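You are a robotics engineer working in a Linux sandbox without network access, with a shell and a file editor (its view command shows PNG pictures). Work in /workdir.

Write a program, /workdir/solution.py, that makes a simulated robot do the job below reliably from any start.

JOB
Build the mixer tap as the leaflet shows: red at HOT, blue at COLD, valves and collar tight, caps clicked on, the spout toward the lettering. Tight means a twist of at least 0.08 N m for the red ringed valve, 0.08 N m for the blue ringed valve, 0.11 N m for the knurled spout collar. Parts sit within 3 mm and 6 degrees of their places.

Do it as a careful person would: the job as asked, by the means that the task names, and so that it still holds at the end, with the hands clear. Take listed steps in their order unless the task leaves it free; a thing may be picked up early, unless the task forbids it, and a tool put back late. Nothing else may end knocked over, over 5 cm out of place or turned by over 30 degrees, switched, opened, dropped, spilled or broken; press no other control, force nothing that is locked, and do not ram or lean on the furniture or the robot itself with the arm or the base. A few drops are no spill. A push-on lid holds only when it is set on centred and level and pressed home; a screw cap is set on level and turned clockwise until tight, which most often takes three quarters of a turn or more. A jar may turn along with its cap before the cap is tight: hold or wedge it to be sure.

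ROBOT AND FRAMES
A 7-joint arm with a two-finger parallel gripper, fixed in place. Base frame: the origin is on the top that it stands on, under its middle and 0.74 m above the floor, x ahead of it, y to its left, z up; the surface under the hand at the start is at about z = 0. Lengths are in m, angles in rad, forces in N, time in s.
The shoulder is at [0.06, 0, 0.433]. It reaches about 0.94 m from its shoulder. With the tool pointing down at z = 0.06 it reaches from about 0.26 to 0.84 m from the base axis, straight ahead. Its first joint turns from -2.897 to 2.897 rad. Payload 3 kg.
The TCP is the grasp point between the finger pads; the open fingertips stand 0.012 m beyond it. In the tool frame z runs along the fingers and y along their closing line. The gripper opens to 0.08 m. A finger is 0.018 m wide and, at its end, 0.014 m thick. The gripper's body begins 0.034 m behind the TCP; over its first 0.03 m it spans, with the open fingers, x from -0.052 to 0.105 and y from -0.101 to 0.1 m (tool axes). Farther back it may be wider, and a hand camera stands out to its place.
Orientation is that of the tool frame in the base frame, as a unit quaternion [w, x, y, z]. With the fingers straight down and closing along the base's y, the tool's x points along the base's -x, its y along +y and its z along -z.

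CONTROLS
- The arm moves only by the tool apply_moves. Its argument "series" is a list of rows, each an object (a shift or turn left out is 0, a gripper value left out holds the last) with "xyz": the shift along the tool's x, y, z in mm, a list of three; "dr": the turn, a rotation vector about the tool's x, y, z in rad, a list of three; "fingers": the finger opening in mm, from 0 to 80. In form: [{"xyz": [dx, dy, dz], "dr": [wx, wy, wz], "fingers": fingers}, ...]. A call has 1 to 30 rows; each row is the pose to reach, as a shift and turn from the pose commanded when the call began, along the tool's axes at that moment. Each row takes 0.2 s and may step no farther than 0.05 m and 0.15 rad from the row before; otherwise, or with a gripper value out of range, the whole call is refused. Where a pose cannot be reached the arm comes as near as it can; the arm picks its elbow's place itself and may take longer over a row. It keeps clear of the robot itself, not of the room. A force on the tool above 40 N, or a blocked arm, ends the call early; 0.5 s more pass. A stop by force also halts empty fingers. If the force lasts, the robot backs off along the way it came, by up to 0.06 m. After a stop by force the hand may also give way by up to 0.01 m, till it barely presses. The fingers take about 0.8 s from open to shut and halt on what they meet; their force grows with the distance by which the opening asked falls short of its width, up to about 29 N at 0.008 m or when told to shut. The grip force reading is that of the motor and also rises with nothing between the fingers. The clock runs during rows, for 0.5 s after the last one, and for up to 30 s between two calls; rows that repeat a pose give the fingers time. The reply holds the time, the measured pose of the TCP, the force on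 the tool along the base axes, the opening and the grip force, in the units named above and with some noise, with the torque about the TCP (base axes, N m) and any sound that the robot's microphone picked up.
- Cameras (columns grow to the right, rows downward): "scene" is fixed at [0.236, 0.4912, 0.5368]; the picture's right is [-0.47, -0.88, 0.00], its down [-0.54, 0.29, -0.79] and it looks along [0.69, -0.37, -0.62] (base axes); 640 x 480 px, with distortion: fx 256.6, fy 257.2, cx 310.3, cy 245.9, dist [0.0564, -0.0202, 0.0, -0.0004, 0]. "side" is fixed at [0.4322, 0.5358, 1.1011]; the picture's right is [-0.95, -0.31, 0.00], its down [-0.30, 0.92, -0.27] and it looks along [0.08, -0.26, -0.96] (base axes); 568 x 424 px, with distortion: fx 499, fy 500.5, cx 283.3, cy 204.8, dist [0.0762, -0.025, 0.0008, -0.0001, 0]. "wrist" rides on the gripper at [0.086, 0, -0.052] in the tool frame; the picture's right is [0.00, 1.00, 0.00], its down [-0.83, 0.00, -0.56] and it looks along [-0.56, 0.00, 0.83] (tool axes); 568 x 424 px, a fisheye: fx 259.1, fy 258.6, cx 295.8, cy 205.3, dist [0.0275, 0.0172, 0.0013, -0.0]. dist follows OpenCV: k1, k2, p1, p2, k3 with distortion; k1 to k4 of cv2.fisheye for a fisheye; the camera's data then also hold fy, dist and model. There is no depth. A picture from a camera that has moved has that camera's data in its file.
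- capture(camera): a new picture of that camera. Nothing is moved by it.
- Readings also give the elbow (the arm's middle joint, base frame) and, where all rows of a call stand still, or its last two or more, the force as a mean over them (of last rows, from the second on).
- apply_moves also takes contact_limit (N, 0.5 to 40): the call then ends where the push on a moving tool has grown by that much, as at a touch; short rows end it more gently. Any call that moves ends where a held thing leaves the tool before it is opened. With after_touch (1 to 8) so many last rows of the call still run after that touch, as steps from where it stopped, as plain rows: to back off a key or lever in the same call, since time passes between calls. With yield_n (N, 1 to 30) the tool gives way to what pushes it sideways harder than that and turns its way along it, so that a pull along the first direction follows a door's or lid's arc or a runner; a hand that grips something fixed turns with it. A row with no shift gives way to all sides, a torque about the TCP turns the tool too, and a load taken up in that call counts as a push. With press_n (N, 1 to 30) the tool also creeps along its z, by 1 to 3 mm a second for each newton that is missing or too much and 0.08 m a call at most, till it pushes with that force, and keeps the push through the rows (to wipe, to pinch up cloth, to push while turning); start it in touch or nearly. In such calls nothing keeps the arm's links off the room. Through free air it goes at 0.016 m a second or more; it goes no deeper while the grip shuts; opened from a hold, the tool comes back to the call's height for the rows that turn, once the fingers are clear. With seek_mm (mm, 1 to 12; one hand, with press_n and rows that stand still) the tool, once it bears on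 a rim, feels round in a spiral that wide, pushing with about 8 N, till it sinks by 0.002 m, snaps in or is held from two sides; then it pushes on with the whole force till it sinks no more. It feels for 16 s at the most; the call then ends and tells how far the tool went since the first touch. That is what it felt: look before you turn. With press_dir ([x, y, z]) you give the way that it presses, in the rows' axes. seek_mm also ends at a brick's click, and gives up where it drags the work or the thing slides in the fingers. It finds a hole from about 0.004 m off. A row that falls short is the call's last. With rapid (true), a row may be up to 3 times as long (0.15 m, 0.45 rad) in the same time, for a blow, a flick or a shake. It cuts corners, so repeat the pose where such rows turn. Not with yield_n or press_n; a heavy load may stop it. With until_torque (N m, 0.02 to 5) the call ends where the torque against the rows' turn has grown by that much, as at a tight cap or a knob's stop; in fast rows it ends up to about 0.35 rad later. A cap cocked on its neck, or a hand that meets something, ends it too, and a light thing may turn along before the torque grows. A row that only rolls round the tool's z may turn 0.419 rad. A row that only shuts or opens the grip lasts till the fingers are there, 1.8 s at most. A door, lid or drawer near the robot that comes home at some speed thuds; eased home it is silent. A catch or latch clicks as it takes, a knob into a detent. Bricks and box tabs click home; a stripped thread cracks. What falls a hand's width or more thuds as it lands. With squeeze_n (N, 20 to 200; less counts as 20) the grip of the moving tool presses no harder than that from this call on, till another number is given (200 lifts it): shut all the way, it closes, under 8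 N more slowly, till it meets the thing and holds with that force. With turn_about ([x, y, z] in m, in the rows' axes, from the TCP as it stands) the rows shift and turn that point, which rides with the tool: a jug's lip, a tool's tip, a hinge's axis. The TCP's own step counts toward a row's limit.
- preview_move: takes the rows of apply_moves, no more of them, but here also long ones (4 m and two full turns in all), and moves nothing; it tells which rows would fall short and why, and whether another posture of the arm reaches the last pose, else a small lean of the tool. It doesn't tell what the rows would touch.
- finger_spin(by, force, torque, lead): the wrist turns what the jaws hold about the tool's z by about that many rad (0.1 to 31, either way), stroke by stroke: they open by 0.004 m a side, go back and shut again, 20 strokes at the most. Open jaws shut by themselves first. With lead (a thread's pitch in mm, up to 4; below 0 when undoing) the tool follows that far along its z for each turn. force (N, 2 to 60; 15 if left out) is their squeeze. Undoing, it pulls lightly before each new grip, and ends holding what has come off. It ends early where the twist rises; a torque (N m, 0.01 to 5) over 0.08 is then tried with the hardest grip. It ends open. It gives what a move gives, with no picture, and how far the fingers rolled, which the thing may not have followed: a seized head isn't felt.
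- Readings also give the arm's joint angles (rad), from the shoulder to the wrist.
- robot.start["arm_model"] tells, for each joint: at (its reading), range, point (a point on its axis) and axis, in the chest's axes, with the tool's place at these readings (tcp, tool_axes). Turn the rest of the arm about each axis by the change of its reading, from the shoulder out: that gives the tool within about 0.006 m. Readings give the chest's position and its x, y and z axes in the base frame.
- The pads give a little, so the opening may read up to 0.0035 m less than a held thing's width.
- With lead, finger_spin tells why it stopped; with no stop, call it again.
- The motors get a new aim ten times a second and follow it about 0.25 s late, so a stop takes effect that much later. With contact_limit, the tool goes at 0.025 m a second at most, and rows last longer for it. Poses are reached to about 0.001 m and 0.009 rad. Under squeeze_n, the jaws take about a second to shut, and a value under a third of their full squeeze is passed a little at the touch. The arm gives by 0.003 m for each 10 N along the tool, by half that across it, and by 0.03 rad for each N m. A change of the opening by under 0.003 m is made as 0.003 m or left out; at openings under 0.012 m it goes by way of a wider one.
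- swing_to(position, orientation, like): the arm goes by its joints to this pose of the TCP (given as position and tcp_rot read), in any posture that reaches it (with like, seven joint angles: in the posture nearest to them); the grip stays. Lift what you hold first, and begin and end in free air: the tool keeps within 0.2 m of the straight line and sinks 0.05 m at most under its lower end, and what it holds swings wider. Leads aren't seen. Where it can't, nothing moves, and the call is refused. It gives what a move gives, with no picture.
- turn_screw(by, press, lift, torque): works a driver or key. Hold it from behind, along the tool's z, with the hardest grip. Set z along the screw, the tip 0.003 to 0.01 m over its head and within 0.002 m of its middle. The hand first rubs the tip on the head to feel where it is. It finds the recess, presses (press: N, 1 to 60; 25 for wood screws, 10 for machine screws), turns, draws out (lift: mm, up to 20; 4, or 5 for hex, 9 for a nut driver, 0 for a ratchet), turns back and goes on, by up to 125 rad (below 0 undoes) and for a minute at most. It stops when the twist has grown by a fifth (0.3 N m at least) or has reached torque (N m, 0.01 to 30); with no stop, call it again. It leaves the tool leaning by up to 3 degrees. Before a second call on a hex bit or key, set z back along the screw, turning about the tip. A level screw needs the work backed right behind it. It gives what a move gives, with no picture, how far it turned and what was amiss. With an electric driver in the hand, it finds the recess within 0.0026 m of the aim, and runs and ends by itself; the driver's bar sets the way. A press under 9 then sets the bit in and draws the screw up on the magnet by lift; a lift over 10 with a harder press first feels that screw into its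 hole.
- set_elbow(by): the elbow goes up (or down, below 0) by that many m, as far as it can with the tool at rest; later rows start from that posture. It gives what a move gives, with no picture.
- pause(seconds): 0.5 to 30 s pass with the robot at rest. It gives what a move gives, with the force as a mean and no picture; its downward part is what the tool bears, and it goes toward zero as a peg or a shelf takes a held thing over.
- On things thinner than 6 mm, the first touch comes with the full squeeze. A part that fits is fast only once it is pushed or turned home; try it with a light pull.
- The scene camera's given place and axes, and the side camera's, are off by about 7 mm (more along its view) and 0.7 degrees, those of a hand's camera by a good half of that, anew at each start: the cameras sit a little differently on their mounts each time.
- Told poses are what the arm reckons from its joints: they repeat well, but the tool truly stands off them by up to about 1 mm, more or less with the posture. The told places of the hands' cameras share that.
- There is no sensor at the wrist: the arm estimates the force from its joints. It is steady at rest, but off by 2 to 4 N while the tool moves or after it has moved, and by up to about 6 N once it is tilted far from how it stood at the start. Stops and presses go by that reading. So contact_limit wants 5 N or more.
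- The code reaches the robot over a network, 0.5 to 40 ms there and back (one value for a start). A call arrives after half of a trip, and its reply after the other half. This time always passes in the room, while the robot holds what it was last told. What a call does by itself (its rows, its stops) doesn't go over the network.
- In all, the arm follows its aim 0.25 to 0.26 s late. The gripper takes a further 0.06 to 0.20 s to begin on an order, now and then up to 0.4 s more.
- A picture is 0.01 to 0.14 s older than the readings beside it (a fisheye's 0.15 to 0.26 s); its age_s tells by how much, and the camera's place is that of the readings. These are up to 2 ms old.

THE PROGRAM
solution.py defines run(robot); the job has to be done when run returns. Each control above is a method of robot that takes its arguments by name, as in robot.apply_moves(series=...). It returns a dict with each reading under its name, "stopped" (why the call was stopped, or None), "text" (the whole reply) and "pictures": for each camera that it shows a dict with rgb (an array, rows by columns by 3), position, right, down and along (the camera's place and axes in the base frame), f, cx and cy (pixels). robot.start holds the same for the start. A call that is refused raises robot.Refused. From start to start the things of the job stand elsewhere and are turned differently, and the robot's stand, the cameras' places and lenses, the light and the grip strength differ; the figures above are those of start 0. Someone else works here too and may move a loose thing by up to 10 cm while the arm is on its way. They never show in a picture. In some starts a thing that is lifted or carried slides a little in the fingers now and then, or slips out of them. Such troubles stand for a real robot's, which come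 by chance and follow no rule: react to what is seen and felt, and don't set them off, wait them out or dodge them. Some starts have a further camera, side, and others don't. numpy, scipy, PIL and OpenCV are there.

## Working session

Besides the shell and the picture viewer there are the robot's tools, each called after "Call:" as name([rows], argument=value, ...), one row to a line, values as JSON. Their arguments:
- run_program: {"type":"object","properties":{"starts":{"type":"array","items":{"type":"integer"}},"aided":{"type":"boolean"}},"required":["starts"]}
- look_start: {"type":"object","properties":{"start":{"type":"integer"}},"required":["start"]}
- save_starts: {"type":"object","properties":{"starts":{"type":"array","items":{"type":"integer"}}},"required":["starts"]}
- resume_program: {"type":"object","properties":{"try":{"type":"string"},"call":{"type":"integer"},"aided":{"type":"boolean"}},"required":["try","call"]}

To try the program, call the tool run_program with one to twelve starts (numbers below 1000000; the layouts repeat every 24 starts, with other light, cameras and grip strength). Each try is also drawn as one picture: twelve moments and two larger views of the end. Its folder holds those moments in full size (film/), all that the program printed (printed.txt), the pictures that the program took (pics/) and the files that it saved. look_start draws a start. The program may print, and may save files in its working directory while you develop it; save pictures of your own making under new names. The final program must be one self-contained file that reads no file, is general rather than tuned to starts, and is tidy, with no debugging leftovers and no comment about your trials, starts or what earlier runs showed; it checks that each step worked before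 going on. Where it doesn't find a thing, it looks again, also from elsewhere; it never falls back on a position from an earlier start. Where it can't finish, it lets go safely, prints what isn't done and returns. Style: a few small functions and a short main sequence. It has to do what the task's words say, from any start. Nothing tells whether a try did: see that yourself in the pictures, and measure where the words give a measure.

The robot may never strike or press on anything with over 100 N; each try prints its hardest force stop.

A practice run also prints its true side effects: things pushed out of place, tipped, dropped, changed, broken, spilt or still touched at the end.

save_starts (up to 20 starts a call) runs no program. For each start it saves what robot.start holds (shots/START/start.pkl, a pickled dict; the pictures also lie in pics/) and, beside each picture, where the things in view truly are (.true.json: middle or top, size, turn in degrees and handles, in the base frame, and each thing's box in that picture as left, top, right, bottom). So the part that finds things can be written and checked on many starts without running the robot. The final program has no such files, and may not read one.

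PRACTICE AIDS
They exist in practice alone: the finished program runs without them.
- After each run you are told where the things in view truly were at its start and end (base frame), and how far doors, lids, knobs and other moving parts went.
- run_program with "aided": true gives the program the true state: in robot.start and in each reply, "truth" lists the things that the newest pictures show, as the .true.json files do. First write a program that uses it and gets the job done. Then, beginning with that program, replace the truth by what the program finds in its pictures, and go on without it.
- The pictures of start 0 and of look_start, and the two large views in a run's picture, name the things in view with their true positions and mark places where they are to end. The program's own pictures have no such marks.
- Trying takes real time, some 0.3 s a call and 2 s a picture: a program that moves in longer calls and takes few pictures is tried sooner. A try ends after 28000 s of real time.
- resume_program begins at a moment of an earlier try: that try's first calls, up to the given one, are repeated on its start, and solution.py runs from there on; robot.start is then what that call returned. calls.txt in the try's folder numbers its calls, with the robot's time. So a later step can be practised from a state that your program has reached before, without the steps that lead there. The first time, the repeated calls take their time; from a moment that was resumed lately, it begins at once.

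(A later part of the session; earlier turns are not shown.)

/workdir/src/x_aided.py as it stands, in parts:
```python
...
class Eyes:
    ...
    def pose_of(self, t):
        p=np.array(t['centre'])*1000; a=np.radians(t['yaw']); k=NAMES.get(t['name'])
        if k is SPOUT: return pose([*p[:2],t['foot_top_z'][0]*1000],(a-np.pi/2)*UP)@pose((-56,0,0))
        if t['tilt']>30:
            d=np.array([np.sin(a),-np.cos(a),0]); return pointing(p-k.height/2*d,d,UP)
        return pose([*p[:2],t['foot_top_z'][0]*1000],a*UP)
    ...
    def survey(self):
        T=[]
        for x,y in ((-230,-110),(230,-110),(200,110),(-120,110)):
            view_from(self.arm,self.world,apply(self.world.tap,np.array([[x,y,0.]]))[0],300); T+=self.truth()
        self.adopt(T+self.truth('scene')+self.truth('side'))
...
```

```bash
cd /workdir && cat src/f_job.py; cat tmp/vis.py tmp/data.py tmp/vt.py tmp/t2.py tmp/plan_test.py
```

```text
# ---------------------------------------------------------------- the job

@dataclass
class Step:
    kind: Kind
    x: float                      # the port
    entry: float                  # height of the part's foot where it meets its seat
    rest: float                   # ... where it comes to rest
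    home: float                   # ... when it is screwed or pressed home
    torque: float = 0.0
    turn: float = 0.0


STEPS = [Step(RED_VALVE, HOT, 74, 60, 54, 0.16), Step(BLUE_VALVE, COLD, 74, 60, 54, 0.16),
         Step(SHROUD, HOT, 123, 74, 74), Step(SHROUD, COLD, 123, 74, 74),
         Step(HANDLE, HOT, 123, 98, 98), Step(HANDLE, COLD, 123, 98, 98),
         Step(RED_CAP, HOT, 123, 118, 116), Step(BLUE_CAP, COLD, 123, 118, 116),
         Step(BUSH, 0, 79, 53, 50), Step(COLLAR, 0, 90, 74, 68, 0.22), Step(SPOUT, 0, 95, 62, 62, turn=-np.pi / 2)]


class Fitter:
    def __init__(self, robot):
        self.robot, self.arm, self.world = robot, Arm(robot), World()
        self.eyes = Eyes(self.arm, self.world)

    def seat(self, step, height):
        return self.world.tap @ pose((step.x, 0, height), step.turn * UP)

    def picks(self, thing, grasps, solid=None):
        solid = self.world.solid(thing) if solid is None else solid
        hover = 60 if thing.kind is SPOUT else 55
        return reaches(self.arm, solid, moved(thing.pose, thing.kind.solid), grasps,
                       thing.pose @ spins(thing.kind.symmetry), hover, thing.kind is SPOUT)

    def placings(self, step, thing, grasps):
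        seat = self.seat(step, step.home if step.kind is COLLAR else step.rest)
        return reaches(self.arm, self.world.solid(thing), [], grasps, seat @ spins(step.kind.symmetry),
                       step.entry + 22 - seat[2, 3], True)

    def best_pick(self, thing, grasps, solid=None):
        options = self.picks(thing, grasps, solid)
        for reach, grasp in zip(options, grasps):
            reach.cost += grasp.cost
        return cheapest(options)

    def take(self, thing, reach):
        """Grip a thing and lift it, with a look before each move."""
        arm, planned = self.arm, thing.pose
        arm.travel(self.world.solid(), reach.hover, fingers=reach.opening)
        for goal in (reach.tool, None):
            if not self.eyes.refit(thing) or shifted(thing.kind, planned, thing.pose) > 2.5:
                arm.line(reach.hover)
                raise Trouble(f"the {thing.kind.name} is not where it was")
            if goal is not None and arm.line(goal, contact_limit=10)["stopped"]:
                arm.line(reach.hover)
                raise Trouble(f"the hand met something on its way to the {thing.kind.name}")
            arm.settle(reach.tool, within=0.7)
        arm.fingers(0)
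        print("DBG grip", thing.kind.name, arm.width, "cost", round(reach.cost, 1), "tilt", round(np.degrees(np.arccos(-arm.tool[2, 2]))), np.round(arm.joints, 1))
        if abs(arm.width + 1.5 - reach.grasp.width) > 4:
            arm.fingers(reach.opening)
            arm.line(reach.hover)
            raise Trouble(f"the fingers missed the {thing.kind.name}")
        arm.held, arm.grasp = thing, reach.grasp.tool @ inv(reach.tool) @ arm.tool
        self.world.things.remove(thing)
        self.eyes.in_hand()
        arm.line(lift(8) @ arm.tool)
        arm.line(lift(8) @ reach.hover)
        self.eyes.in_hand()

    def let_go(self, opening, away):
        arm, thing = self.arm, self.arm.held
        thing.pose = arm.tool @ inv(arm.grasp)
        self.world.things.append(thing)
        arm.held = None
        arm.fingers(opening)
        arm.line(away)
        return thing

    def set_aside(self, grasps):
        """Lay the held thing on a free spot from which it can be taken with one of some grasps."""
        arm, thing, solid = self.arm, self.arm.held, self.world.solid()
        rest = pose()
        if thing.kind in (RED_VALVE, BLUE_VALVE):
            back = -arm.grasp[:3, 2]
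            rest = pointing((-34.5, 0, 12.3), (1, 0, 0), UP) @ spin(-np.arctan2(back[1], back[0]))
        spots = apply(self.world.tap, grid(np.arange(-280, 281, 40), np.arange(-200, 81, 40), [0]))
        room = distance(solid, spots + 10 * UP, 110)
        order = np.argsort(abs(norm(spots - arm.points[0] * [1, 1, 0], axis=1) - 500) / 5 - room)
        best = Reach(np.inf)
        for spot, yaw in itertools.product(spots[order[:5]], np.arange(8) * np.pi / 4):
            place = pose(spot, yaw * UP) @ rest
            reach = reaches(arm, solid, [], [Grasp(arm.grasp, arm.width)], place[None], 50, True)[0]
            if reach.cost < best.cost and grasps:
                reach.cost += self.best_pick(Thing(thing.kind, place), grasps).cost - min(g.cost for g in grasps)
            best = cheapest([best, reach])
            if best.cost < 1.2:
                break
        if best.tool is None:
            raise Trouble(f"no room to put the {thing.kind.name} down")
        arm.travel(solid, best.hover)
        self.eyes.in_hand()
        arm.line(best.tool, contact_limit=6)
        self.let_go(best.opening, best.hover)

    def fetch(self, step):
        """Get the step's part into the hand, with a grasp that lets it be fitted."""
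        for _ in range(5):
            thing = self.find(step)
            grasps = [Grasp(grasp.tool, grasp.width, grasp.cost + reach.cost)
                      for grasp, reach in zip(step.kind.grasps, self.placings(step, thing, step.kind.grasps)) if reach.grasp]
            reach = self.best_pick(thing, grasps)
            detour = self.best_pick(thing, step.kind.holds) if step.kind.holds else Reach(np.inf)
            print("DBG plan", round(reach.cost, 1), round(detour.cost, 1))
            if reach.cost < detour.cost + 8:
                return self.take(thing, reach)
            if detour.grasp:
                self.take(thing, detour)
                self.set_aside(sorted(grasps, key=lambda grasp: grasp.cost if grasp.tool[0, 3] else np.inf)[:3])
            else:
                self.make_room(thing, grasps)
        raise Trouble(f"the {step.kind.name} cannot be gripped")

    def make_room(self, thing, grasps):
        others = [t for t in self.world.things if t is not thing and not t.fitted and t.kind is not SPOUT]
        for other in sorted(others, key=lambda t: norm((t.pose - thing.pose)[:3, 3]))[:3]:
            solid = sum((moved(t.pose, t.kind.solid) for t in self.world.things if t not in (thing, other)), self.world.furniture())
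            if self.best_pick(thing, grasps + thing.kind.holds, solid).grasp:
                reach = self.best_pick(other, other.kind.holds or other.kind.grasps)
                if reach.grasp:
                    self.take(other, reach)
                    return self.set_aside([])
        raise Trouble(f"no room to grip the {thing.kind.name}")

    def find(self, step):
        for _ in range(3):
            seat = self.seat(step, 0)
            for thing in sorted(self.world.loose(step.kind), key=lambda t: norm((t.pose - seat)[:3, 3])):
                view_from(self.arm, self.world, apply(thing.pose, thing.kind.points).mean(0), 150, subject=thing)
                if self.eyes.refit(thing):
                    return thing
            self.eyes.survey()
        raise Trouble(f"the {step.kind.name} is nowhere to be seen")

    def insert(self, step):
        """Set the held part on its seat; the reach that it went in by."""
        arm = self.arm
        for attempt in range(4):
            reach = self.placings(step, None, [Grasp(arm.grasp, arm.width)])[0]
            if not reach.grasp:
                raise Trouble(f"the {step.kind.name} cannot be fitted the way it is held")
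            arm.travel(self.world.solid(), reach.hover)
            seat = inv(self.world.tap) @ reach.tool @ inv(reach.grasp.tool)
            self.eyes.aim(step.x)
            self.eyes.in_hand()
            if shifted(step.kind, inv(reach.grasp.tool), inv(arm.grasp)) > 5:
                continue
            at = lambda height: lift(height - seat[2, 3]) @ self.world.tap @ seat @ arm.grasp
            arm.settle(at(step.entry + 4), inv(arm.grasp)[:3, 3])
            arm.line(lift(step.rest - step.entry - 5.5) @ arm.tool, stride=3, contact_limit=6)
            foot = (arm.tool @ inv(arm.grasp))[2, 3]
            print("DBG foot", round(foot, 1), "tilt", round(np.degrees(np.arccos(-arm.tool[2, 2]))), np.round(arm.joints, 1))
            if foot < step.rest + 2.5:
                return reach
            arm.line(reach.hover)
        raise Trouble(f"the {step.kind.name} does not go on")

    def press(self, force):
        down = self.arm.tool[:3, :3].T @ -UP
        return self.arm.note(self.robot.apply_moves(series=[{}] * 8, press_n=force, press_dir=down.tolist()))

    def tighten(self, step, thing):
        arm = self.arm
        grip, width = (27, 42) if step.kind is COLLAR else (36.5, 24)
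        tools = lift(grip) @ self.seat(step, step.rest) @ spins(24) @ pose(turn=(np.pi, 0, 0))
        solid, costs = self.world.solid(thing), 0
        for stroke in (-1.05, -0.5, 0, 0.5, 1.05):
            swung = lift(step.home - step.rest) @ tools @ spin(stroke)
            joints, strain = arm.postures(swung)
            gaps = np.minimum(arm.body_gap(solid, swung, joints), distance(solid, apply(swung, finger_points(width + 20) * [1, 1, 1] - 3 * UP)).min(1) + 5)
            costs = costs + strain + np.maximum(1 - gaps / 8, 0) ** 2 * 5 + 0.02 * abs(joints - arm.joints).max(1)
        tool = tools[np.argmin(costs)]
        arm.travel(self.world.solid(), lift(45) @ tool, fingers=width + 14)
        arm.line(tool, contact_limit=10)
        arm.settle(tool)
        reply = arm.note(self.robot.finger_spin(by=26, force=15, torque=step.torque, lead=2))
        print("DBG spin", reply.get("fingers rolled"), reply.get("strokes"), reply["stopped"], np.round(arm.tool[2, 3] - grip, 1), np.round(arm.joints, 1))
        arm.line(lift(50) @ arm.tool)

    def fit(self, step):
        print("DBG ==", step.kind.name, step.x, self.robot.pause(seconds=0.5)["clock"])
        self.fetch(step)
        reach = self.insert(step)
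        if step.kind in (RED_CAP, BLUE_CAP):
            print("DBG heard", self.press(18).get("heard"))
        thing = self.let_go(reach.opening, lift(max(step.kind.height - 20, 0) * (step.kind is not SPOUT)) @ reach.hover)
        if step.torque:
            self.tighten(step, thing)
        thing.pose, thing.fitted = self.seat(step, step.home), True
        view_from(self.arm, self.world, thing.pose[:3, 3], 150, subject=thing)
        if not self.eyes.seated(thing):
            thing.fitted = False
            raise Trouble(f"the {step.kind.name} is not home")


def shifted(kind, old, new):
    """How far a part has moved, its turn about its axis aside."""
    marks = np.array([[0, 0, 0], [0, 0, kind.height]])
    return norm(apply(old - new, marks), axis=1).max()


def run(robot):
    fitter = Fitter(robot)
    fitter.eyes.find_tap()
    fitter.eyes.survey()
    for step in STEPS:
        for attempt in range(3):
            try:
                fitter.fit(step)
                break
            except Trouble as trouble:
                print("TROUBLE", trouble)
                if fitter.arm.held:
                    fitter.let_go(80, lift(50) @ fitter.arm.tool)
                    fitter.eyes.survey()
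        else:
            print("FAILED", step.kind.name)
            if step.kind in (RED_VALVE, BLUE_VALVE, BUSH, COLLAR):
                return
import numpy as np, cv2, json, glob, pickle
def load(path):
    path=path.replace('.png','')
    p=json.load(open(path+'.json'))
    for k in('position','right','down','along','dist'): p[k]=np.array(p[k],float)
    p['rgb']=cv2.imread(path+'.png')[:,:,::-1].copy(); return p
def project(pic,P):
    q=(np.asarray(P,float)-pic['position'])@np.column_stack([pic['right'],pic['down'],pic['along']])
    x,y,z=q[...,0],q[...,1],q[...,2]; k=pic['dist']
    if pic['model']=='fisheye':
        r=np.hypot(x,y)+1e-12; t=np.arctan2(r,z); s=t*(1+k[0]*t**2+k[1]*t**4+k[2]*t**6+k[3]*t**8)/r; u,v=x*s,y*s
    else:
        z=np.maximum(z,1e-3); x=x/z;y=y/z;r=np.minimum(x*x+y*y,3); s=1+k[0]*r+k[1]*r*r+k[4]*r**3
        u=x*s+2*k[2]*x*y+k[3]*(r+2*x*x); v=y*s+k[2]*(r+2*y*y)+2*k[3]*x*y
    return np.stack([pic['f']*u+pic['cx'],pic['fy']*v+pic['cy']],-1)
def ray(pic,uv):
    uv=np.asarray(uv,float); K=np.array([[pic['f'],0,pic['cx']],[0,pic['fy'],pic['cy']],[0,0,1]])
    a=uv.reshape(-1,1,2)
    n=cv2.fisheye.undistortPoints(a,K,pic['dist'][:4]) if pic['model']=='fisheye' else cv2.undistortPoints(a,K,pic['dist'])
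    n=n.reshape(-1,2); d=n[:,:1]*pic['right']+n[:,1:]*pic['down']+pic['along']
    return (d/np.linalg.norm(d,axis=1,keepdims=True)).reshape(uv.shape[:-1]+(3,))
def hit(pic,uv,z):
    d=ray(pic,uv); return pic['position']+d*((z-pic['position'][2])/d[...,2:])
def warp(pic,c,ex,ey,w,h,res,interp=cv2.INTER_CUBIC):
    a=(np.arange(int(w/res))+.5)*res-w/2; b=(np.arange(int(h/res))+.5)*res-h/2
    P=np.asarray(c)+a[None,:,None]*np.asarray(ex,float)+b[:,None,None]*np.asarray(ey,float)
    uv=project(pic,P).astype(np.float32); return cv2.remap(pic['rgb'],uv[...,0],uv[...,1],interp)
def save(n,im): cv2.imwrite(f'/workdir/tmp/{n}.png',np.ascontiguousarray(im[:,:,::-1]))
def tile(ims,n):
    ims=list(ims); h=max(i.shape[0] for i in ims); w=max(i.shape[1] for i in ims)
    ims=[cv2.copyMakeBorder(i,0,h-i.shape[0],0,w-i.shape[1],cv2.BORDER_CONSTANT) for i in ims]
    while len(ims)%n: ims.append(np.zeros_like(ims[0]))
    return np.vstack([np.hstack(ims[i:i+n]) for i in range(0,len(ims),n)])
def facing(pic,c,size,res=None,px=400):
    al=np.asarray(c)-pic['position']; al/=np.linalg.norm(al); ex=np.cross(al,[0,0,1.]); 
    ex=ex/np.linalg.norm(ex) if np.linalg.norm(ex)>.2 else pic['right']; ey=np.cross(al,ex)
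    return warp(pic,c,ex,ey,size,size,size/px)
import glob,pickle,json,cv2,numpy as np
import vis
def rundir(s,n='*'): return sorted(glob.glob(f'/workdir/runs/{n}_start{s}'))[-1]
def dataset(s,n='01[67]'):
    D=rundir(s,n); log=pickle.load(open(D+'/log.pkl','rb')); f=[x for x in sorted(glob.glob(D+'/pics/*.png'),key=lambda x:int(x.split('/')[-1].split('_')[0])) if not x.split('/')[-1].startswith('000')]
    assert len(f)==len(log),(len(f),len(log))
    for l,x in zip(log,f): l['pic']=vis.load(x); l['file']=x
    return log
def startpics(s,n='01[67]'): return {x.split('_')[-1][:-4]:vis.load(x) for x in glob.glob(rundir(s,n)+'/pics/000*.png')}
import sys,time,types,pickle
sys.path.insert(0,'/workdir/tmp')
import data,vis,lay
def load_src(*names):
    exec(''.join(open(f'/workdir/src/{n}.py').read() for n in names),globals())
load_src('a_geo','b_model','c_arm','d_plan','e_pic')
NAMES={'red ringed valve':RED_VALVE,'blue ringed valve':BLUE_VALVE,'valve shroud':SHROUD,'cross handle':HANDLE,'red handle cap':RED_CAP,'blue handle cap':BLUE_CAP,'spout bush':BUSH,'knurled spout collar':COLLAR,'swan neck spout':SPOUT}
def true_tap(s):
    c,R,yaw,T=lay.layout(s%24); return pose(np.round(c*100)*10,np.round(yaw/(np.pi/4))*np.pi/4*UP)
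def overlay(pic,marks,c,size=80,px=240,text=''):
    f=dict(pic.lens); f['position']=pic.eye/1000; f['right'],f['down'],f['along']=pic.pose[:3,:3].T
    al=c-pic.eye; al/=norm(al); ex=np.cross(al,UP); ex=ex/norm(ex) if norm(ex)>.2 else f['right']; ey=np.cross(al,ex)
    im=vis.warp(f,c/1000,ex,ey,size/1000*1.0001,size/1000*1.0001,size/px/1000).copy()
    if len(marks):
      d=marks[:,0]-pic.eye; q=pic.eye+d*((c-pic.eye)@al/(d@al))[:,None]-c
      for u,v in zip(q@ex,q@ey): cv2.circle(im,(int((u/size*px+px/2-.5)*8),int((v/size*px+px/2-.5)*8)),5,(0,255,255),-1,cv2.LINE_AA,3)
    cv2.putText(im,text,(3,14),0,.45,(255,255,0),1,cv2.LINE_AA); return im
from vt import *
import vt,io,contextlib; vt.load_src('e_see'); from vt import *
M=pickle.load(open('mounts.pkl','rb'))
def truths(L):
    T={}
    for l in L:
        for t in l['truth']: T[(t['name'],tuple(t['centre']))]=t
    return list(T.values())
for s in map(int,sys.argv[1:]):
    t0=time.time(); A=data.dataset(s); L=[l for l in A if l['cam']=='wrist'][:10]; tap,m,g=M[s]; T=truths(A[:12])
    P=[Picture(l['pic'],m,g,80) for l in L]; w=World(); w.tap=tap
    for p in P: p.open=p.bare(moved(tap,FIXTURE))
    w.leaflet=spot_leaflet(P,tap); t1=time.time()
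    lt=[t for t in truths(A) if t['name']=='leaflet']; le=None
    if lt and w.leaflet is not None:
        q=pose([lt[0]['centre'][0]*1000,lt[0]['centre'][1]*1000,0],np.radians(lt[0]['yaw'])*UP)@pose((0,-96,0)); le=np.round([*(inv(q)@w.leaflet)[:2,3],np.degrees(turn_of(inv(q)@w.leaflet)[2])])
    w.things.append(Thing(SPOUT,tap@pose(SPOUT_HOLE))); b=io.StringIO()
    with contextlib.redirect_stdout(b): w.things+=sort_out(P,w)
    good=[];bad=[];found=[]
    for t in w.things[1:]:
        c=apply(t.pose,np.array([[0,0,t.kind.height/2]]))[0]; d=[(norm(np.array(x['centre'])*1000-c),i) for i,x in enumerate(T) if NAMES.get(x['name']) is t.kind]; e,i=min(d,default=(99,0))
        if e<5: good.append(f"{t.kind.name[:2]}{t.kind.name[-1]} {t.score:.2f}"+(f"/{e:.0f}" if e>2 else '')); found.append(i)
        else: bad.append(f"{t.kind.name} {t.score:.2f} e{e:.0f} {np.round(apply(inv(tap),c[None])[0])}")
    print(s,'leaf',le if w.leaflet is not None else 'NONE',f'{t1-t0:.0f}+{time.time()-t1:.0f}s',' '.join(good),'BAD' if bad else '',*bad,*['MISS '+x['name'] for i,x in enumerate(T) if i not in found and NAMES.get(x['name']) not in(None,SPOUT)],b.getvalue().replace('DBG','').replace('\n',''))
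import sys,time,pickle,types
src=''.join(open(f'/workdir/src/{n}.py').read() for n in('a_geo','b_model','c_arm','d_plan','x_aided','f_job'))
exec(src)
import lay
def setup(s):
    c,R,yaw,T=lay.layout(s); F=Fitter(types.SimpleNamespace(start=pickle.load(open(f'/workdir/shots/{s}/start.pkl','rb'))))
    F.world.tap=pose(c*1000,yaw*UP); F.eyes.adopt(T); return F
def desc(r):
    return 'inf' if not r.grasp else f"{r.cost:.1f}(w{r.grasp.width} o{r.opening:.0f} tilt{np.degrees(np.arccos(-r.tool[2,2])):.0f})"
if __name__=='__main__':
  for s in map(int,sys.argv[1:]):
    F=setup(s); out=[]; t0=time.time()
    for step in STEPS[:2]:
        t=F.world.loose(step.kind)[0]
        pl=F.placings(step,t,step.kind.grasps)
        G=[Grasp(g.tool,g.width,g.cost+r.cost) for g,r in zip(step.kind.grasps,pl) if r.grasp]
        out.append(f"{t.kind.name} place {[round(r.cost,1) for r in pl[11:]]} direct {desc(F.best_pick(t,G))} hold {desc(F.best_pick(t,t.kind.holds))}")
    print(s,round(time.time()-t0,1),'\n   '.join(out))
```

View /workdir/start0/pics/000_scene.png

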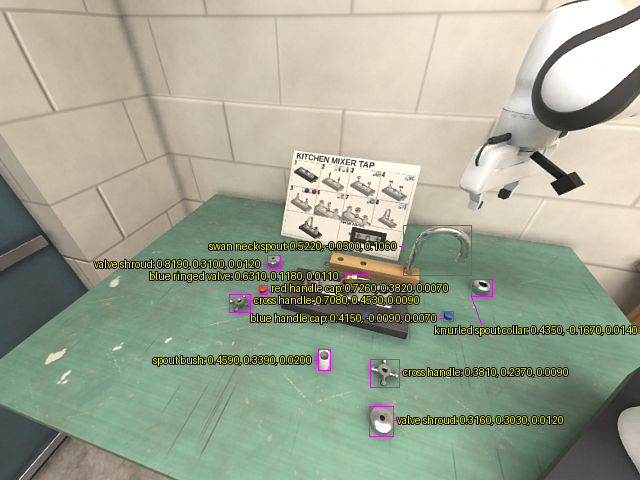

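View /workdir/tmp/lay.png

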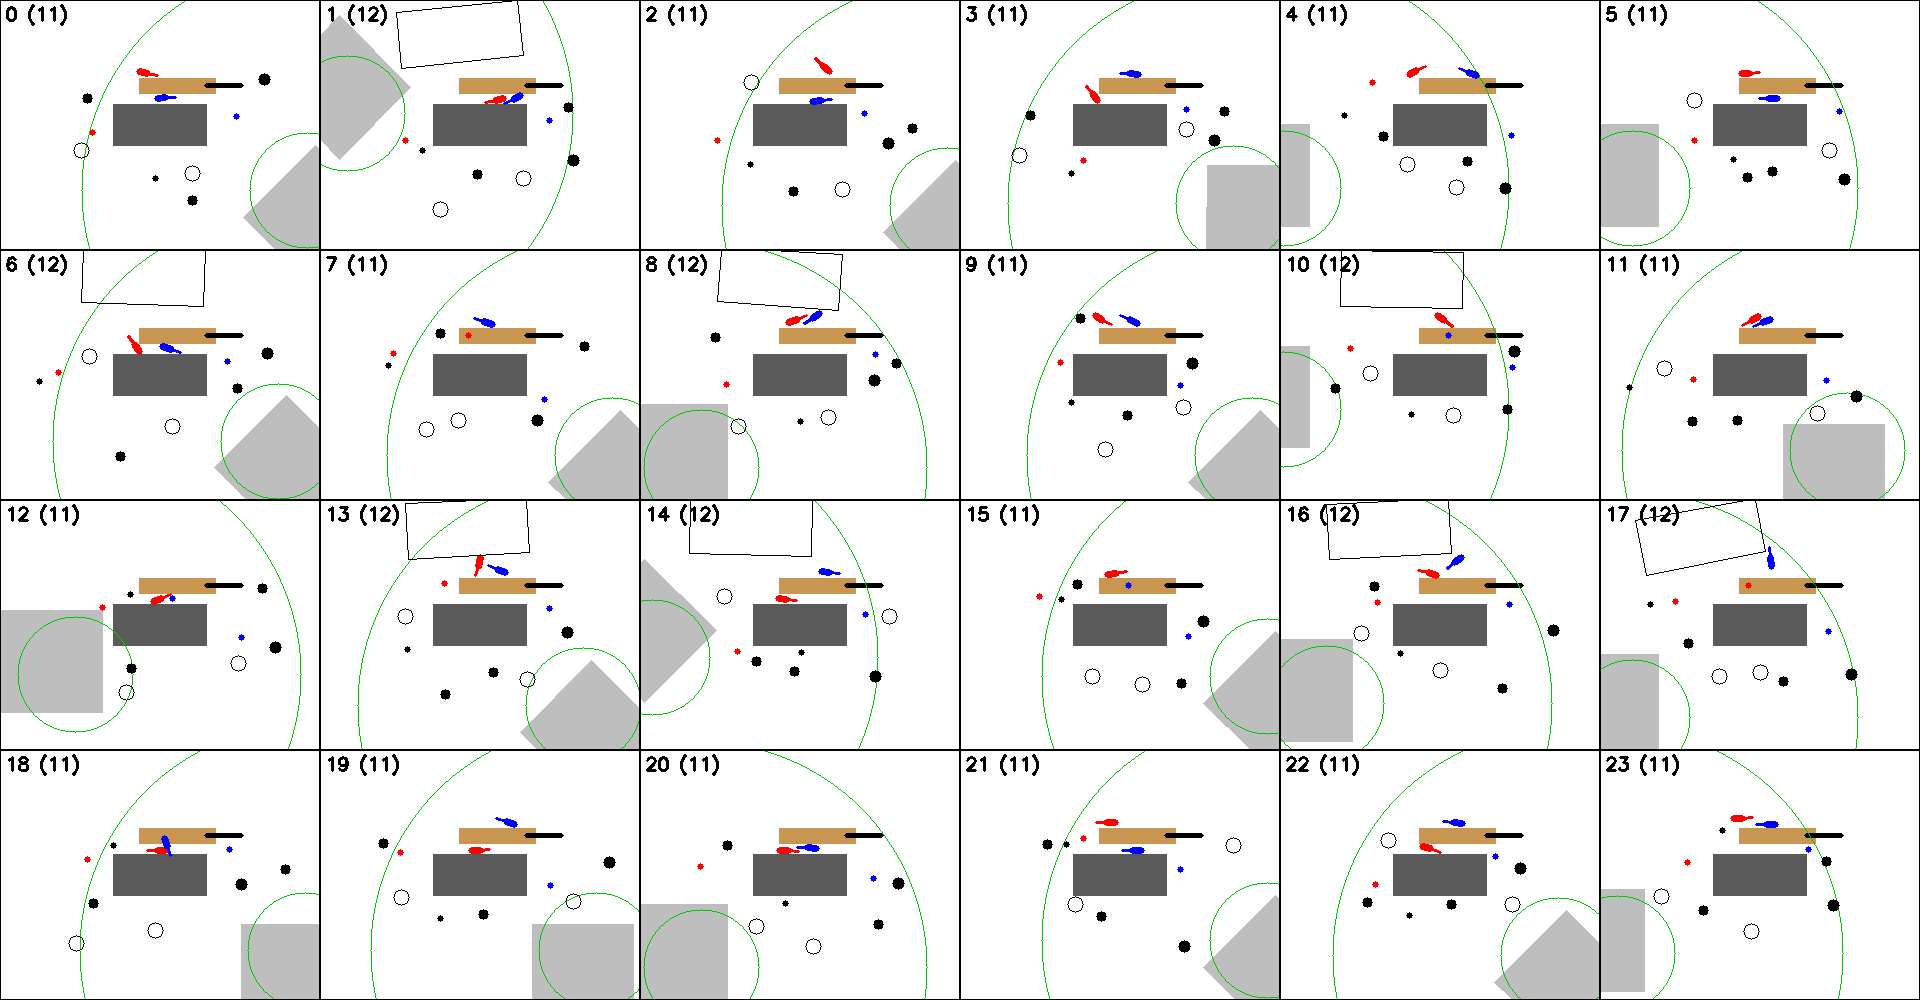

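```bash
cd /workdir && cat > src/build.sh <<'EOF'
#!/bin/bash
cd /workdir/src
case $1 in
 aided) cat a_geo.py b_model.py c_arm.py d_plan.py x_aided.py f_job.py x_rec.py > ../solution.py;;
 dev) cat a_geo.py b_model.py c_arm.py d_plan.py e_pic.py e_see.py e_eyes.py f_job.py x_rec.py > ../solution.py;;
 final) cat a_geo.py b_model.py c_arm.py d_plan.py e_pic.py e_see.py e_eyes.py f_job.py | grep -v 'print("DBG' > ../solution.py;;
esac
python3 -m py_compile ../solution.py && wc -l ../solution.py
EOF
sed -i 's/            view_from(self.arm,self.world,apply(self.world.tap,np.array(\[\[x,y,0.\]\]))\[0\],300); T+=self.truth()/            try: view_from(self.arm,self.world,apply(self.world.tap,np.array([[x,y,0.]]))[0],300); T+=self.truth()\n            except Trouble: pass/' src/x_aided.py
sed -i 's/p-k.height\/2\*d/p-k.height\/2*d/' src/x_aided.py; src/build.sh aided
```

```text
863 ../solution.py
```

Call:
run_program(starts=[19,15,14,7], aided=true)

```text
start 19: the program ran to its end; ended at 190 s after 90 calls; force stops 0; side effects: none; picture: runs/018_start19/film.png
truly, at the start (base frame, m): valve shroud middle [0.43, 0.733, 0.012], turned -120.0 degrees; cross handle middle [0.241, 0.672, 0.009], turned -32.0 degrees; valve shroud middle [0.185, 0.388, 0.012], turned 127.0 degrees; cross handle middle [0.227, 0.078, 0.009], turned -3.0 degrees; spout bush middle [0.171, 0.536, 0.02], turned -33.0 degrees; swan neck spout middle [0.455, 0.184, 0.106], turned 0.0 degrees; red ringed valve middle [0.405, 0.4, 0.011], turned 3.0 degrees; red handle cap middle [0.397, 0.674, 0.007], turned -137.0 degrees; blue ringed valve middle [0.503, 0.31, 0.011], turned 162.0 degrees; blue handle cap middle [0.285, 0.156, 0.007], turned 8.0 degrees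; knurled spout collar middle [0.363, -0.048, 0.014], turned 107.0 degrees
truly, at the end (base frame, m): valve shroud middle [0.43, 0.733, 0.012], turned -120.0 degrees; cross handle middle [0.241, 0.672, 0.009], turned -32.0 degrees; valve shroud middle [0.185, 0.388, 0.012], turned 127.0 degrees; cross handle middle [0.227, 0.078, 0.009], turned -3.0 degrees; spout bush middle [0.171, 0.536, 0.02], turned -33.0 degrees; swan neck spout middle [0.455, 0.184, 0.106], turned 0.0 degrees; red ringed valve middle [0.32, 0.49, 0.089], turned -60.0 degrees; red handle cap middle [0.397, 0.674, 0.007], turned -137.0 degrees; blue ringed valve middle [0.503, 0.31, 0.011], turned 162.0 degrees; blue handle cap middle [0.285, 0.156, 0.007], turned 8.0 degrees; knurled spout collar middle [0.363, -0.048, 0.014], turned 107.0 degrees; leaflet middle [0.623, 0.601, 0.133], turned -76.0 degrees
TROUBLE no room to grip the blue valve
TROUBLE no room to grip the blue valve
TROUBLE no room to grip the blue valve
FAILED blue valve | cpu 18

start 15: the program ran to its end; ended at 855 s after 486 calls; force stops 0; side effects: none; picture: runs/018_start15/film.png
truly, at the start (base frame, m): valve shroud middle [0.748, 0.239, 0.012], turned -135.0 degrees; cross handle middle [0.487, 0.427, 0.009], turned -123.0 degrees; valve shroud middle [0.252, 0.224, 0.012], turned 168.0 degrees; cross handle middle [0.346, 0.324, 0.009], turned 153.0 degrees; spout bush middle [0.748, 0.315, 0.02], turned -79.0 degrees; swan neck spout middle [0.487, -0.015, 0.106], turned -45.0 degrees; red ringed valve middle [0.679, 0.116, 0.011], turned -37.0 degrees; red handle cap middle [0.811, 0.361, 0.007], turned 22.0 degrees; blue ringed valve middle [0.619, 0.117, 0.051], turned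 -135.0 degrees; blue handle cap middle [0.349, 0.092, 0.007], turned 36.0 degrees; knurled spout collar middle [0.349, 0.021, 0.014], turned -140.0 degrees
truly, at the end (base frame, m): valve shroud middle [0.608, 0.298, 0.086], turned -90.0 degrees; cross handle middle [0.608, 0.297, 0.107], turned -135.0 degrees; valve shroud middle [0.48, 0.17, 0.086], turned 150.0 degrees; cross handle middle [0.481, 0.17, 0.107], turned 135.0 degrees; swan neck spout middle [0.432, 0.678, 0.011], turned -171.0 degrees; red handle cap middle [0.811, 0.361, 0.007], turned 22.0 degrees; blue handle cap middle [0.481, 0.17, 0.123], turned 75.0 degrees; knurled spout collar middle [0.544, 0.233, 0.082], turned -118.0 degrees
TROUBLE the spout does not go on
TROUBLE the fingers missed the spout
TROUBLE the fingers missed the spout
FAILED spout | cpu 72

start 14: the program ran to its end; ended at 836 s after 482 calls; force stops 1, the hardest at 41 N; side effects: tap spout on the floor; picture: runs/018_start14/film.png
truly, at the start (base frame, m): valve shroud middle [0.323, 0.242, 0.012], turned 112.0 degrees; cross handle middle [0.084, 0.324, 0.009], turned 13.0 degrees; valve shroud middle [0.44, 0.314, 0.012], turned -21.0 degrees; cross handle middle [0.537, 0.676, 0.009], turned -151.0 degrees; spout bush middle [0.411, 0.375, 0.02], turned -160.0 degrees; swan neck spout middle [0.397, 0.687, 0.106], turned 135.0 degrees; red ringed valve middle [0.246, 0.468, 0.011], turned 129.0 degrees; red handle cap middle [0.254, 0.222, 0.007], turned 161.0 degrees; blue ringed valve middle [0.285, 0.639, 0.011], turned 128.0 degrees; blue handle cap middle [0.474, 0.622, 0.007], turned 160.0 degrees; knurled spout collar middle [0.649, 0.497, 0.014], turned -38.0 degrees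; leaflet middle [-0.019, 0.557, 0.133], turned 44.0 degrees
truly, at the end (base frame, m): valve shroud middle [0.276, 0.375, 0.086], turned 90.0 degrees; cross handle middle [0.276, 0.375, 0.107], turned -45.0 degrees; valve shroud middle [0.403, 0.503, 0.086], turned -15.0 degrees; cross handle middle [0.537, 0.676, 0.009], turned -151.0 degrees; spout bush middle [0.34, 0.438, 0.07], turned -135.0 degrees; swan neck spout middle [1.206, -0.302, -0.728], turned 142.0 degrees; red handle cap middle [0.276, 0.375, 0.123], turned -179.0 degrees; blue ringed valve middle [0.403, 0.502, 0.089], turned -75.0 degrees; blue handle cap middle [0.441, 0.626, 0.007], turned 11.0 degrees; knurled spout collar middle [0.34, 0.438, 0.082], turned 30.0 degrees; leaflet middle [-0.019, 0.557, 0.133], turned 44.0 degrees
TROUBLE the spout does not go on
TROUBLE no place to look from
TROUBLE no place to look from
FAILED spout | cpu 61

start 7: the program ran to its end; ended at 799 s after 451 calls; force stops 0; side effects: tap spout on the floor; picture: runs/018_start7/film.png
truly, at the start (base frame, m): valve shroud middle [0.777, 0.121, 0.012], turned 138.0 degrees; cross handle middle [0.577, 0.389, 0.009], turned 174.0 degrees; valve shroud middle [0.396, -0.197, 0.012], turned 7.0 degrees; cross handle middle [0.522, 0.291, 0.009], turned 74.0 degrees; spout bush middle [0.827, 0.328, 0.02], turned -136.0 degrees; swan neck spout middle [0.522, -0.121, 0.106], turned -45.0 degrees; red ringed valve middle [0.704, 0.06, 0.051], turned -135.0 degrees; red handle cap middle [0.841, 0.285, 0.007], turned -146.0 degrees; blue ringed valve middle [0.7, -0.013, 0.011], turned 117.0 degrees; blue handle cap middle [0.362, 0.029, 0.007], turned -126.0 degrees; knurled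 spout collar middle [0.328, 0.099, 0.014], turned -161.0 degrees
truly, at the end (base frame, m): valve shroud middle [0.643, 0.191, 0.086], turned 120.0 degrees; cross handle middle [0.516, 0.064, 0.107], turned 135.0 degrees; valve shroud middle [0.516, 0.063, 0.086], turned 75.0 degrees; cross handle middle [0.644, 0.191, 0.107], turned 45.0 degrees; spout bush middle [0.58, 0.127, 0.07], turned 89.0 degrees; red ringed valve middle [0.643, 0.191, 0.089], turned -102.0 degrees; red handle cap middle [0.841, 0.285, 0.007], turned -146.0 degrees; blue handle cap middle [0.516, 0.064, 0.123], turned -136.0 degrees; knurled spout collar middle [0.58, 0.127, 0.082], turned -121.0 degrees; leaflet middle [0.89, -0.035, 0.133], turned -138.0 degrees
TROUBLE the spout is not home
TROUBLE the spout does not go on
TROUBLE no place to look from
FAILED spout | cpu 67
```

```bash
cd /workdir && cat runs/018_start14/log.txt | cut -c1-170; echo; grep -A14 "== spout" runs/018_start7/log.txt | cut -c1-200; grep -B1 -A2 TROUBLE runs/018_start15/log.txt | cut -c1-200
```

```text
DBG == red valve -90.0 20.4
DBG plan inf 3.2
DBG grip red valve 68.3 cost 3.2 tilt 15 [ 1.2  0.8 -0.   2.1 -0.5  0.4 -0.5]
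DBG hand red valve [ 0.  -1.9  1.6] tilt 90 90 w 68.3 
DBG refit moved red valve 3.4 [0.563, 0.384, 0.011] 90 tcp [495. 379. 109.] t 54.5
DBG plan 5.1 0.1
DBG grip red valve 23.0 cost 5.1 tilt 48 [ 0.9  1.4 -0.2  0.9 -0.4  1.5 -0.6]
DBG hand red valve [ 0.5 -0.6  2.5] tilt 0 1 w 23.0 
DBG foot 59.6 tilt 42 [ 0.4  0.8  0.5  2.1  0.1  1.  -2.6]
DBG spin 19.129 8 the twist at the wrist rose to the torque asked for 54.2 [ 1.1  0.5 -0.1  2.5  0.1  0.1  0.5]
DBG seated ([0.054, 0.123], 0, -90.0)
DBG == blue valve 90.0 170.1
DBG plan inf 2.4
DBG grip blue valve 68.3 cost 2.4 tilt 15 [ 1.2  1.2  0.1  1.3 -0.4  0.9 -0.7]
DBG refit moved blue valve 2.2 [0.565, 0.384, 0.011] 90 tcp [496. 380. 110.] t 209.2
DBG plan 5.1 0.2
DBG grip blue valve 23.0 cost 5.1 tilt 48 [ 1.   1.4 -0.4  0.9 -0.2  1.5 -0.7]
DBG hand blue valve [ 0.6 -1.7  1.1] tilt 0 1 w 23.0 
DBG foot 59.6 tilt 42 [ 0.7  1.1  0.3  1.2  0.1  1.4 -2.6]
DBG spin 18.954 8 the twist at the wrist rose to the torque asked for 54.0 [ 0.9  0.8  0.   1.9 -0.1  0.4  0.3]
DBG seated ([0.054, 0.123], 0, -75.0)
DBG == shroud -90.0 326.6
DBG plan 1.4 inf
DBG grip shroud 39.5 cost 1.4 tilt 0 [ 0.8  0.7 -0.   2.6 -0.1 -0.2 -0. ]
DBG foot 100.1 tilt 0 [ 0.9  0.4  0.1  2.6 -0.2  0.2  0.2]
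DBG foot 99.7 tilt 0 [ 0.9  0.4  0.1  2.6 -0.2  0.2  0.4]
DBG foot 73.7 tilt 0 [ 1.   0.5  0.   2.5 -0.1  0.1  0.6]
DBG seated ([0.074, 0.098], 0, 90.0)
DBG == shroud 90.0 384.4
DBG plan 1.4 inf
DBG grip shroud 38.4 cost 1.4 tilt 0 [ 0.7  0.8 -0.   2.2  0.1  0.1  0.7]
DBG foot 74.4 tilt 0 [ 1.   0.8 -0.   1.9  0.   0.4  0.9]
DBG seated ([0.074, 0.098], 0, -15.0)
DBG == handle -90.0 420.2
DBG plan 0.3 inf
DBG grip handle 28.299999999999997 cost 0.3 tilt 9 [ 1.3  0.7  0.1  2.6 -0.3 -0.   0.6]
DBG hand handle [1.9 1.2 0.3] tilt 0 1 w 28.299999999999997 
DBG foot 98.5 tilt 9 [0.8 0.4 0.2 2.5 0.1 0.3 0.9]
DBG seated ([0.098, 0.116], 0, -45.0)
DBG == handle 90.0 455.5
DBG plan inf inf
TROUBLE no room to grip the handle
DBG == handle 90.0 468.0
DBG plan inf inf
TROUBLE no room to grip the handle
DBG == handle 90.0 474.9
DBG plan inf inf
TROUBLE no room to grip the handle
FAILED handle
DBG == red cap -90.0 481.8
DBG plan 0.9 inf
DBG grip red cap 20.0 cost 0.9 tilt 10 [ 0.7  0.7 -0.1  2.6 -0.9 -0.   0.8]
DBG hand red cap [ 0.9  2.1 -0.1] tilt 0 0 w 20.0 
DBG hand red cap [-0.3 -0.8  1.5] tilt 0 1 w 20.0 
DBG foot 117.3 tilt 10 [ 0.3  0.5  0.6  2.4 -0.6  0.6  0.4]
DBG heard snap
DBG seated ([0.117, 0.13], 0, -179.0)
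DBG == blue cap 90.0 528.5
DBG plan 0.2 inf
DBG grip blue cap 19.8 cost 0.2 tilt 0 [ 0.8  1.3  0.2  1.  -0.3  0.8  1.7]
TROUBLE no free way for the hand
DBG event apply_moves 552.5 None stopped in row 3: the force on the tool passed its limit at 41 N (the readings are from after the stop); the commanded pose is now the me
DBG travel short 0 clock: 552.5
position: [0.4768, 0.622, 0.1446]
tcp_rot: [0.027, 0.307, 0.951, -0.005]
contact_force: [1.1, 1.3, 2.4]
torque: [-0.02, 0.32, 0.2]
width: 0.08
grip_force: 0.0
joint angles: [0.815, 1.03, 0.251, 1.244, -0.344, 0.906, 1.787]
elbow: [0.2591, 0.2411, 0.5281]
joints allow a turn about the to [ 0.82  1.03  0.25  1.24 -0.34  0.91  1.79] [ 0.79 -0.13 -0.    2.81  0.    0.71  0.01]
DBG == blue cap 90.0 580.5
DBG plan inf inf
TROUBLE no room to grip the blue cap
DBG == blue cap 90.0 588.0
DBG plan inf inf
TROUBLE no room to grip the blue cap
FAILED blue cap
DBG == bush 0 591.2
DBG plan 0.2 inf
DBG grip bush 23.8 cost 0.2 tilt 0 [ 1.   0.7 -0.1  2.2  0.3  0.2  1.3]
DBG foot 51.8 tilt 0 [ 1.1  0.6 -0.1  2.3  0.2  0.3  1.2]
DBG seated ([0.05, 0.09], 0, -135.0)
DBG == collar 0 633.4
DBG plan 0.4 inf
DBG grip collar 40.300000000000004 cost 0.4 tilt 10 [ 0.9  1.4 -0.2  0.9  0.1  0.8  1.2]
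DBG foot 74.5 tilt 10 [ 1.3  0.6 -0.2  2.3 -0.1  0.2  1.2]
DBG spin 17.977 7 None 68.0 [ 1.4  0.6 -0.3  2.2  0.6  0.4  2.1]
DBG seated ([0.068, 0.095], 0, 31.0)
DBG == spout 0 743.5
DBG plan 0.3 inf
DBG grip spout 20.8 cost 0.3 tilt 0 [ 1.2  0.9 -0.2  1.3  0.2  1.   0.1]
DBG hand spout [ 0.8 -0.5 -2. ] tilt 0 3 w 20.8 
DBG hand spout [ 0.7 -0.9 -2.1] tilt 0 3 w 20.8 
DBG hand spout [ 3.  -0.8 -1.1] tilt 0 3 w 20.8 
DBG foot 90.5 tilt 0 [ 1.5  0.1 -0.5  2.3  0.1  0.7  1.6]
DBG hand spout [ 3.1 -2.2 -1.5] tilt 0 3 w 20.8 
DBG foot 90.3 tilt 0 [ 1.4  0.1 -0.5  2.3  0.1  0.7  1.6]
DBG hand spout [ 2.7 -2.6 -0.6] tilt 0 3 w 20.8 
DBG foot 90.2 tilt 0 [ 1.4  0.1 -0.5  2.3  0.1  0.7  1.6]
DBG hand spout [ 2.1 -2.1 -1.3] tilt 0 3 w 20.8 
DBG foot 90.3 tilt 0 [ 1.4  0.1 -0.5  2.3  0.1  0.7  1.6]
TROUBLE the spout does not go on
DBG event apply_moves 807.6 thud, thud None
DBG event apply_moves 808.6 thud, thud None
DBG == spout 0 834.4
TROUBLE no place to look from
DBG == spout 0 835.5
TROUBLE no place to look from
FAILED spout

DBG == spout 0 675.5
DBG plan 0.8 inf
DBG grip spout 20.8 cost 0.8 tilt 10 [ 0.1  0.3 -0.3  2.5  0.6  0.4  1.6]
DBG hand spout [0.3 1.2 0.2] tilt 0 2 w 20.8 
DBG hand spout [0.1 0.5 0. ] tilt 0 2 w 20.8 
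DBG foot 63.4 tilt 10 [ 0.6  0.2 -0.3  2.4 -0.2  0.5 -1.9]
DBG seated ([0.057, 0.269], 4, -135.0)
TROUBLE the spout is not home
DBG == spout 0 724.2
DBG refit moved spout 6.5 [0.537, 0.17, 0.163] 4 tcp [522. 222. 295.] t 727.8
DBG plan 0.1 inf
DBG grip spout 20.7 cost 0.1 tilt 0 [ 0.5  0.2 -0.2  2.3  0.1  0.6 -2.1]
DBG hand spout [ 1.4  0.  -5. ] tilt 0 4 w 20.7 
DBG hand spout [ 1.7 -0.2 -4.9] tilt 0 4 w 20.7 
DBG hand spout [ 1.2 -0.6 -4.1] tilt 0 3 w 20.7 
DBG foot 85.6 tilt 0 [ 0.5  0.1 -0.2  2.3  0.1  0.7 -2.1]
DBG hand spout [ 0.4 -0.  -5.9] tilt 0 4 w 20.7 
DBG foot 85.9 tilt 0 [ 0.5  0.1 -0.2  2.3  0.   0.7 -2.1]
DBG hand spout [ 0.9  0.3 -4.5] tilt 0 4 w 20.7 
DBG foot 85.5 tilt 0 [ 0.5  0.1 -0.2  2.3  0.   0.7 -2.1]
DBG hand spout [ 0.9 -0.5 -5.5] tilt 0 4 w 20.7 
DBG foot 85.8 tilt 0 [ 0.5  0.1 -0.2  2.3  0.   0.7 -2.1]
TROUBLE the spout does not go on
--
DBG == spout 0 799.0
TROUBLE no place to look from
FAILED spout
DBG hand handle [13.8 10.9 63.9] tilt 1 0 w 0.0 [0.362, 0.318, 0.009]
TROUBLE lost
DBG == handle 90.0 468.0
DBG plan 0.2 inf
--
DBG plan inf inf
TROUBLE no room to grip the red cap
DBG == red cap -90.0 512.1
DBG plan inf inf
TROUBLE no room to grip the red cap
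DBG == red cap -90.0 517.6
DBG plan inf inf
TROUBLE no room to grip the red cap
FAILED red cap
DBG == blue cap 90.0 523.3
--
DBG foot 90.9 tilt 18 [ 1.   0.2 -0.4  2.3 -0.4  0.7 -1.4]
TROUBLE the spout does not go on
DBG event apply_moves 794.4 thud None
DBG == spout 0 820.4
--
DBG grip spout 0.0 cost 0.3 tilt 0 [ 1.2  1.  -0.2  1.2  0.1  1.  -0.7]
TROUBLE the fingers missed the spout
DBG == spout 0 841.6
DBG plan 0.2 inf
DBG grip spout 0.0 cost 0.2 tilt 0 [ 1.1  1.  -0.1  1.2  0.1  1.  -0.7]
TROUBLE the fingers missed the spout
FAILED spout
```

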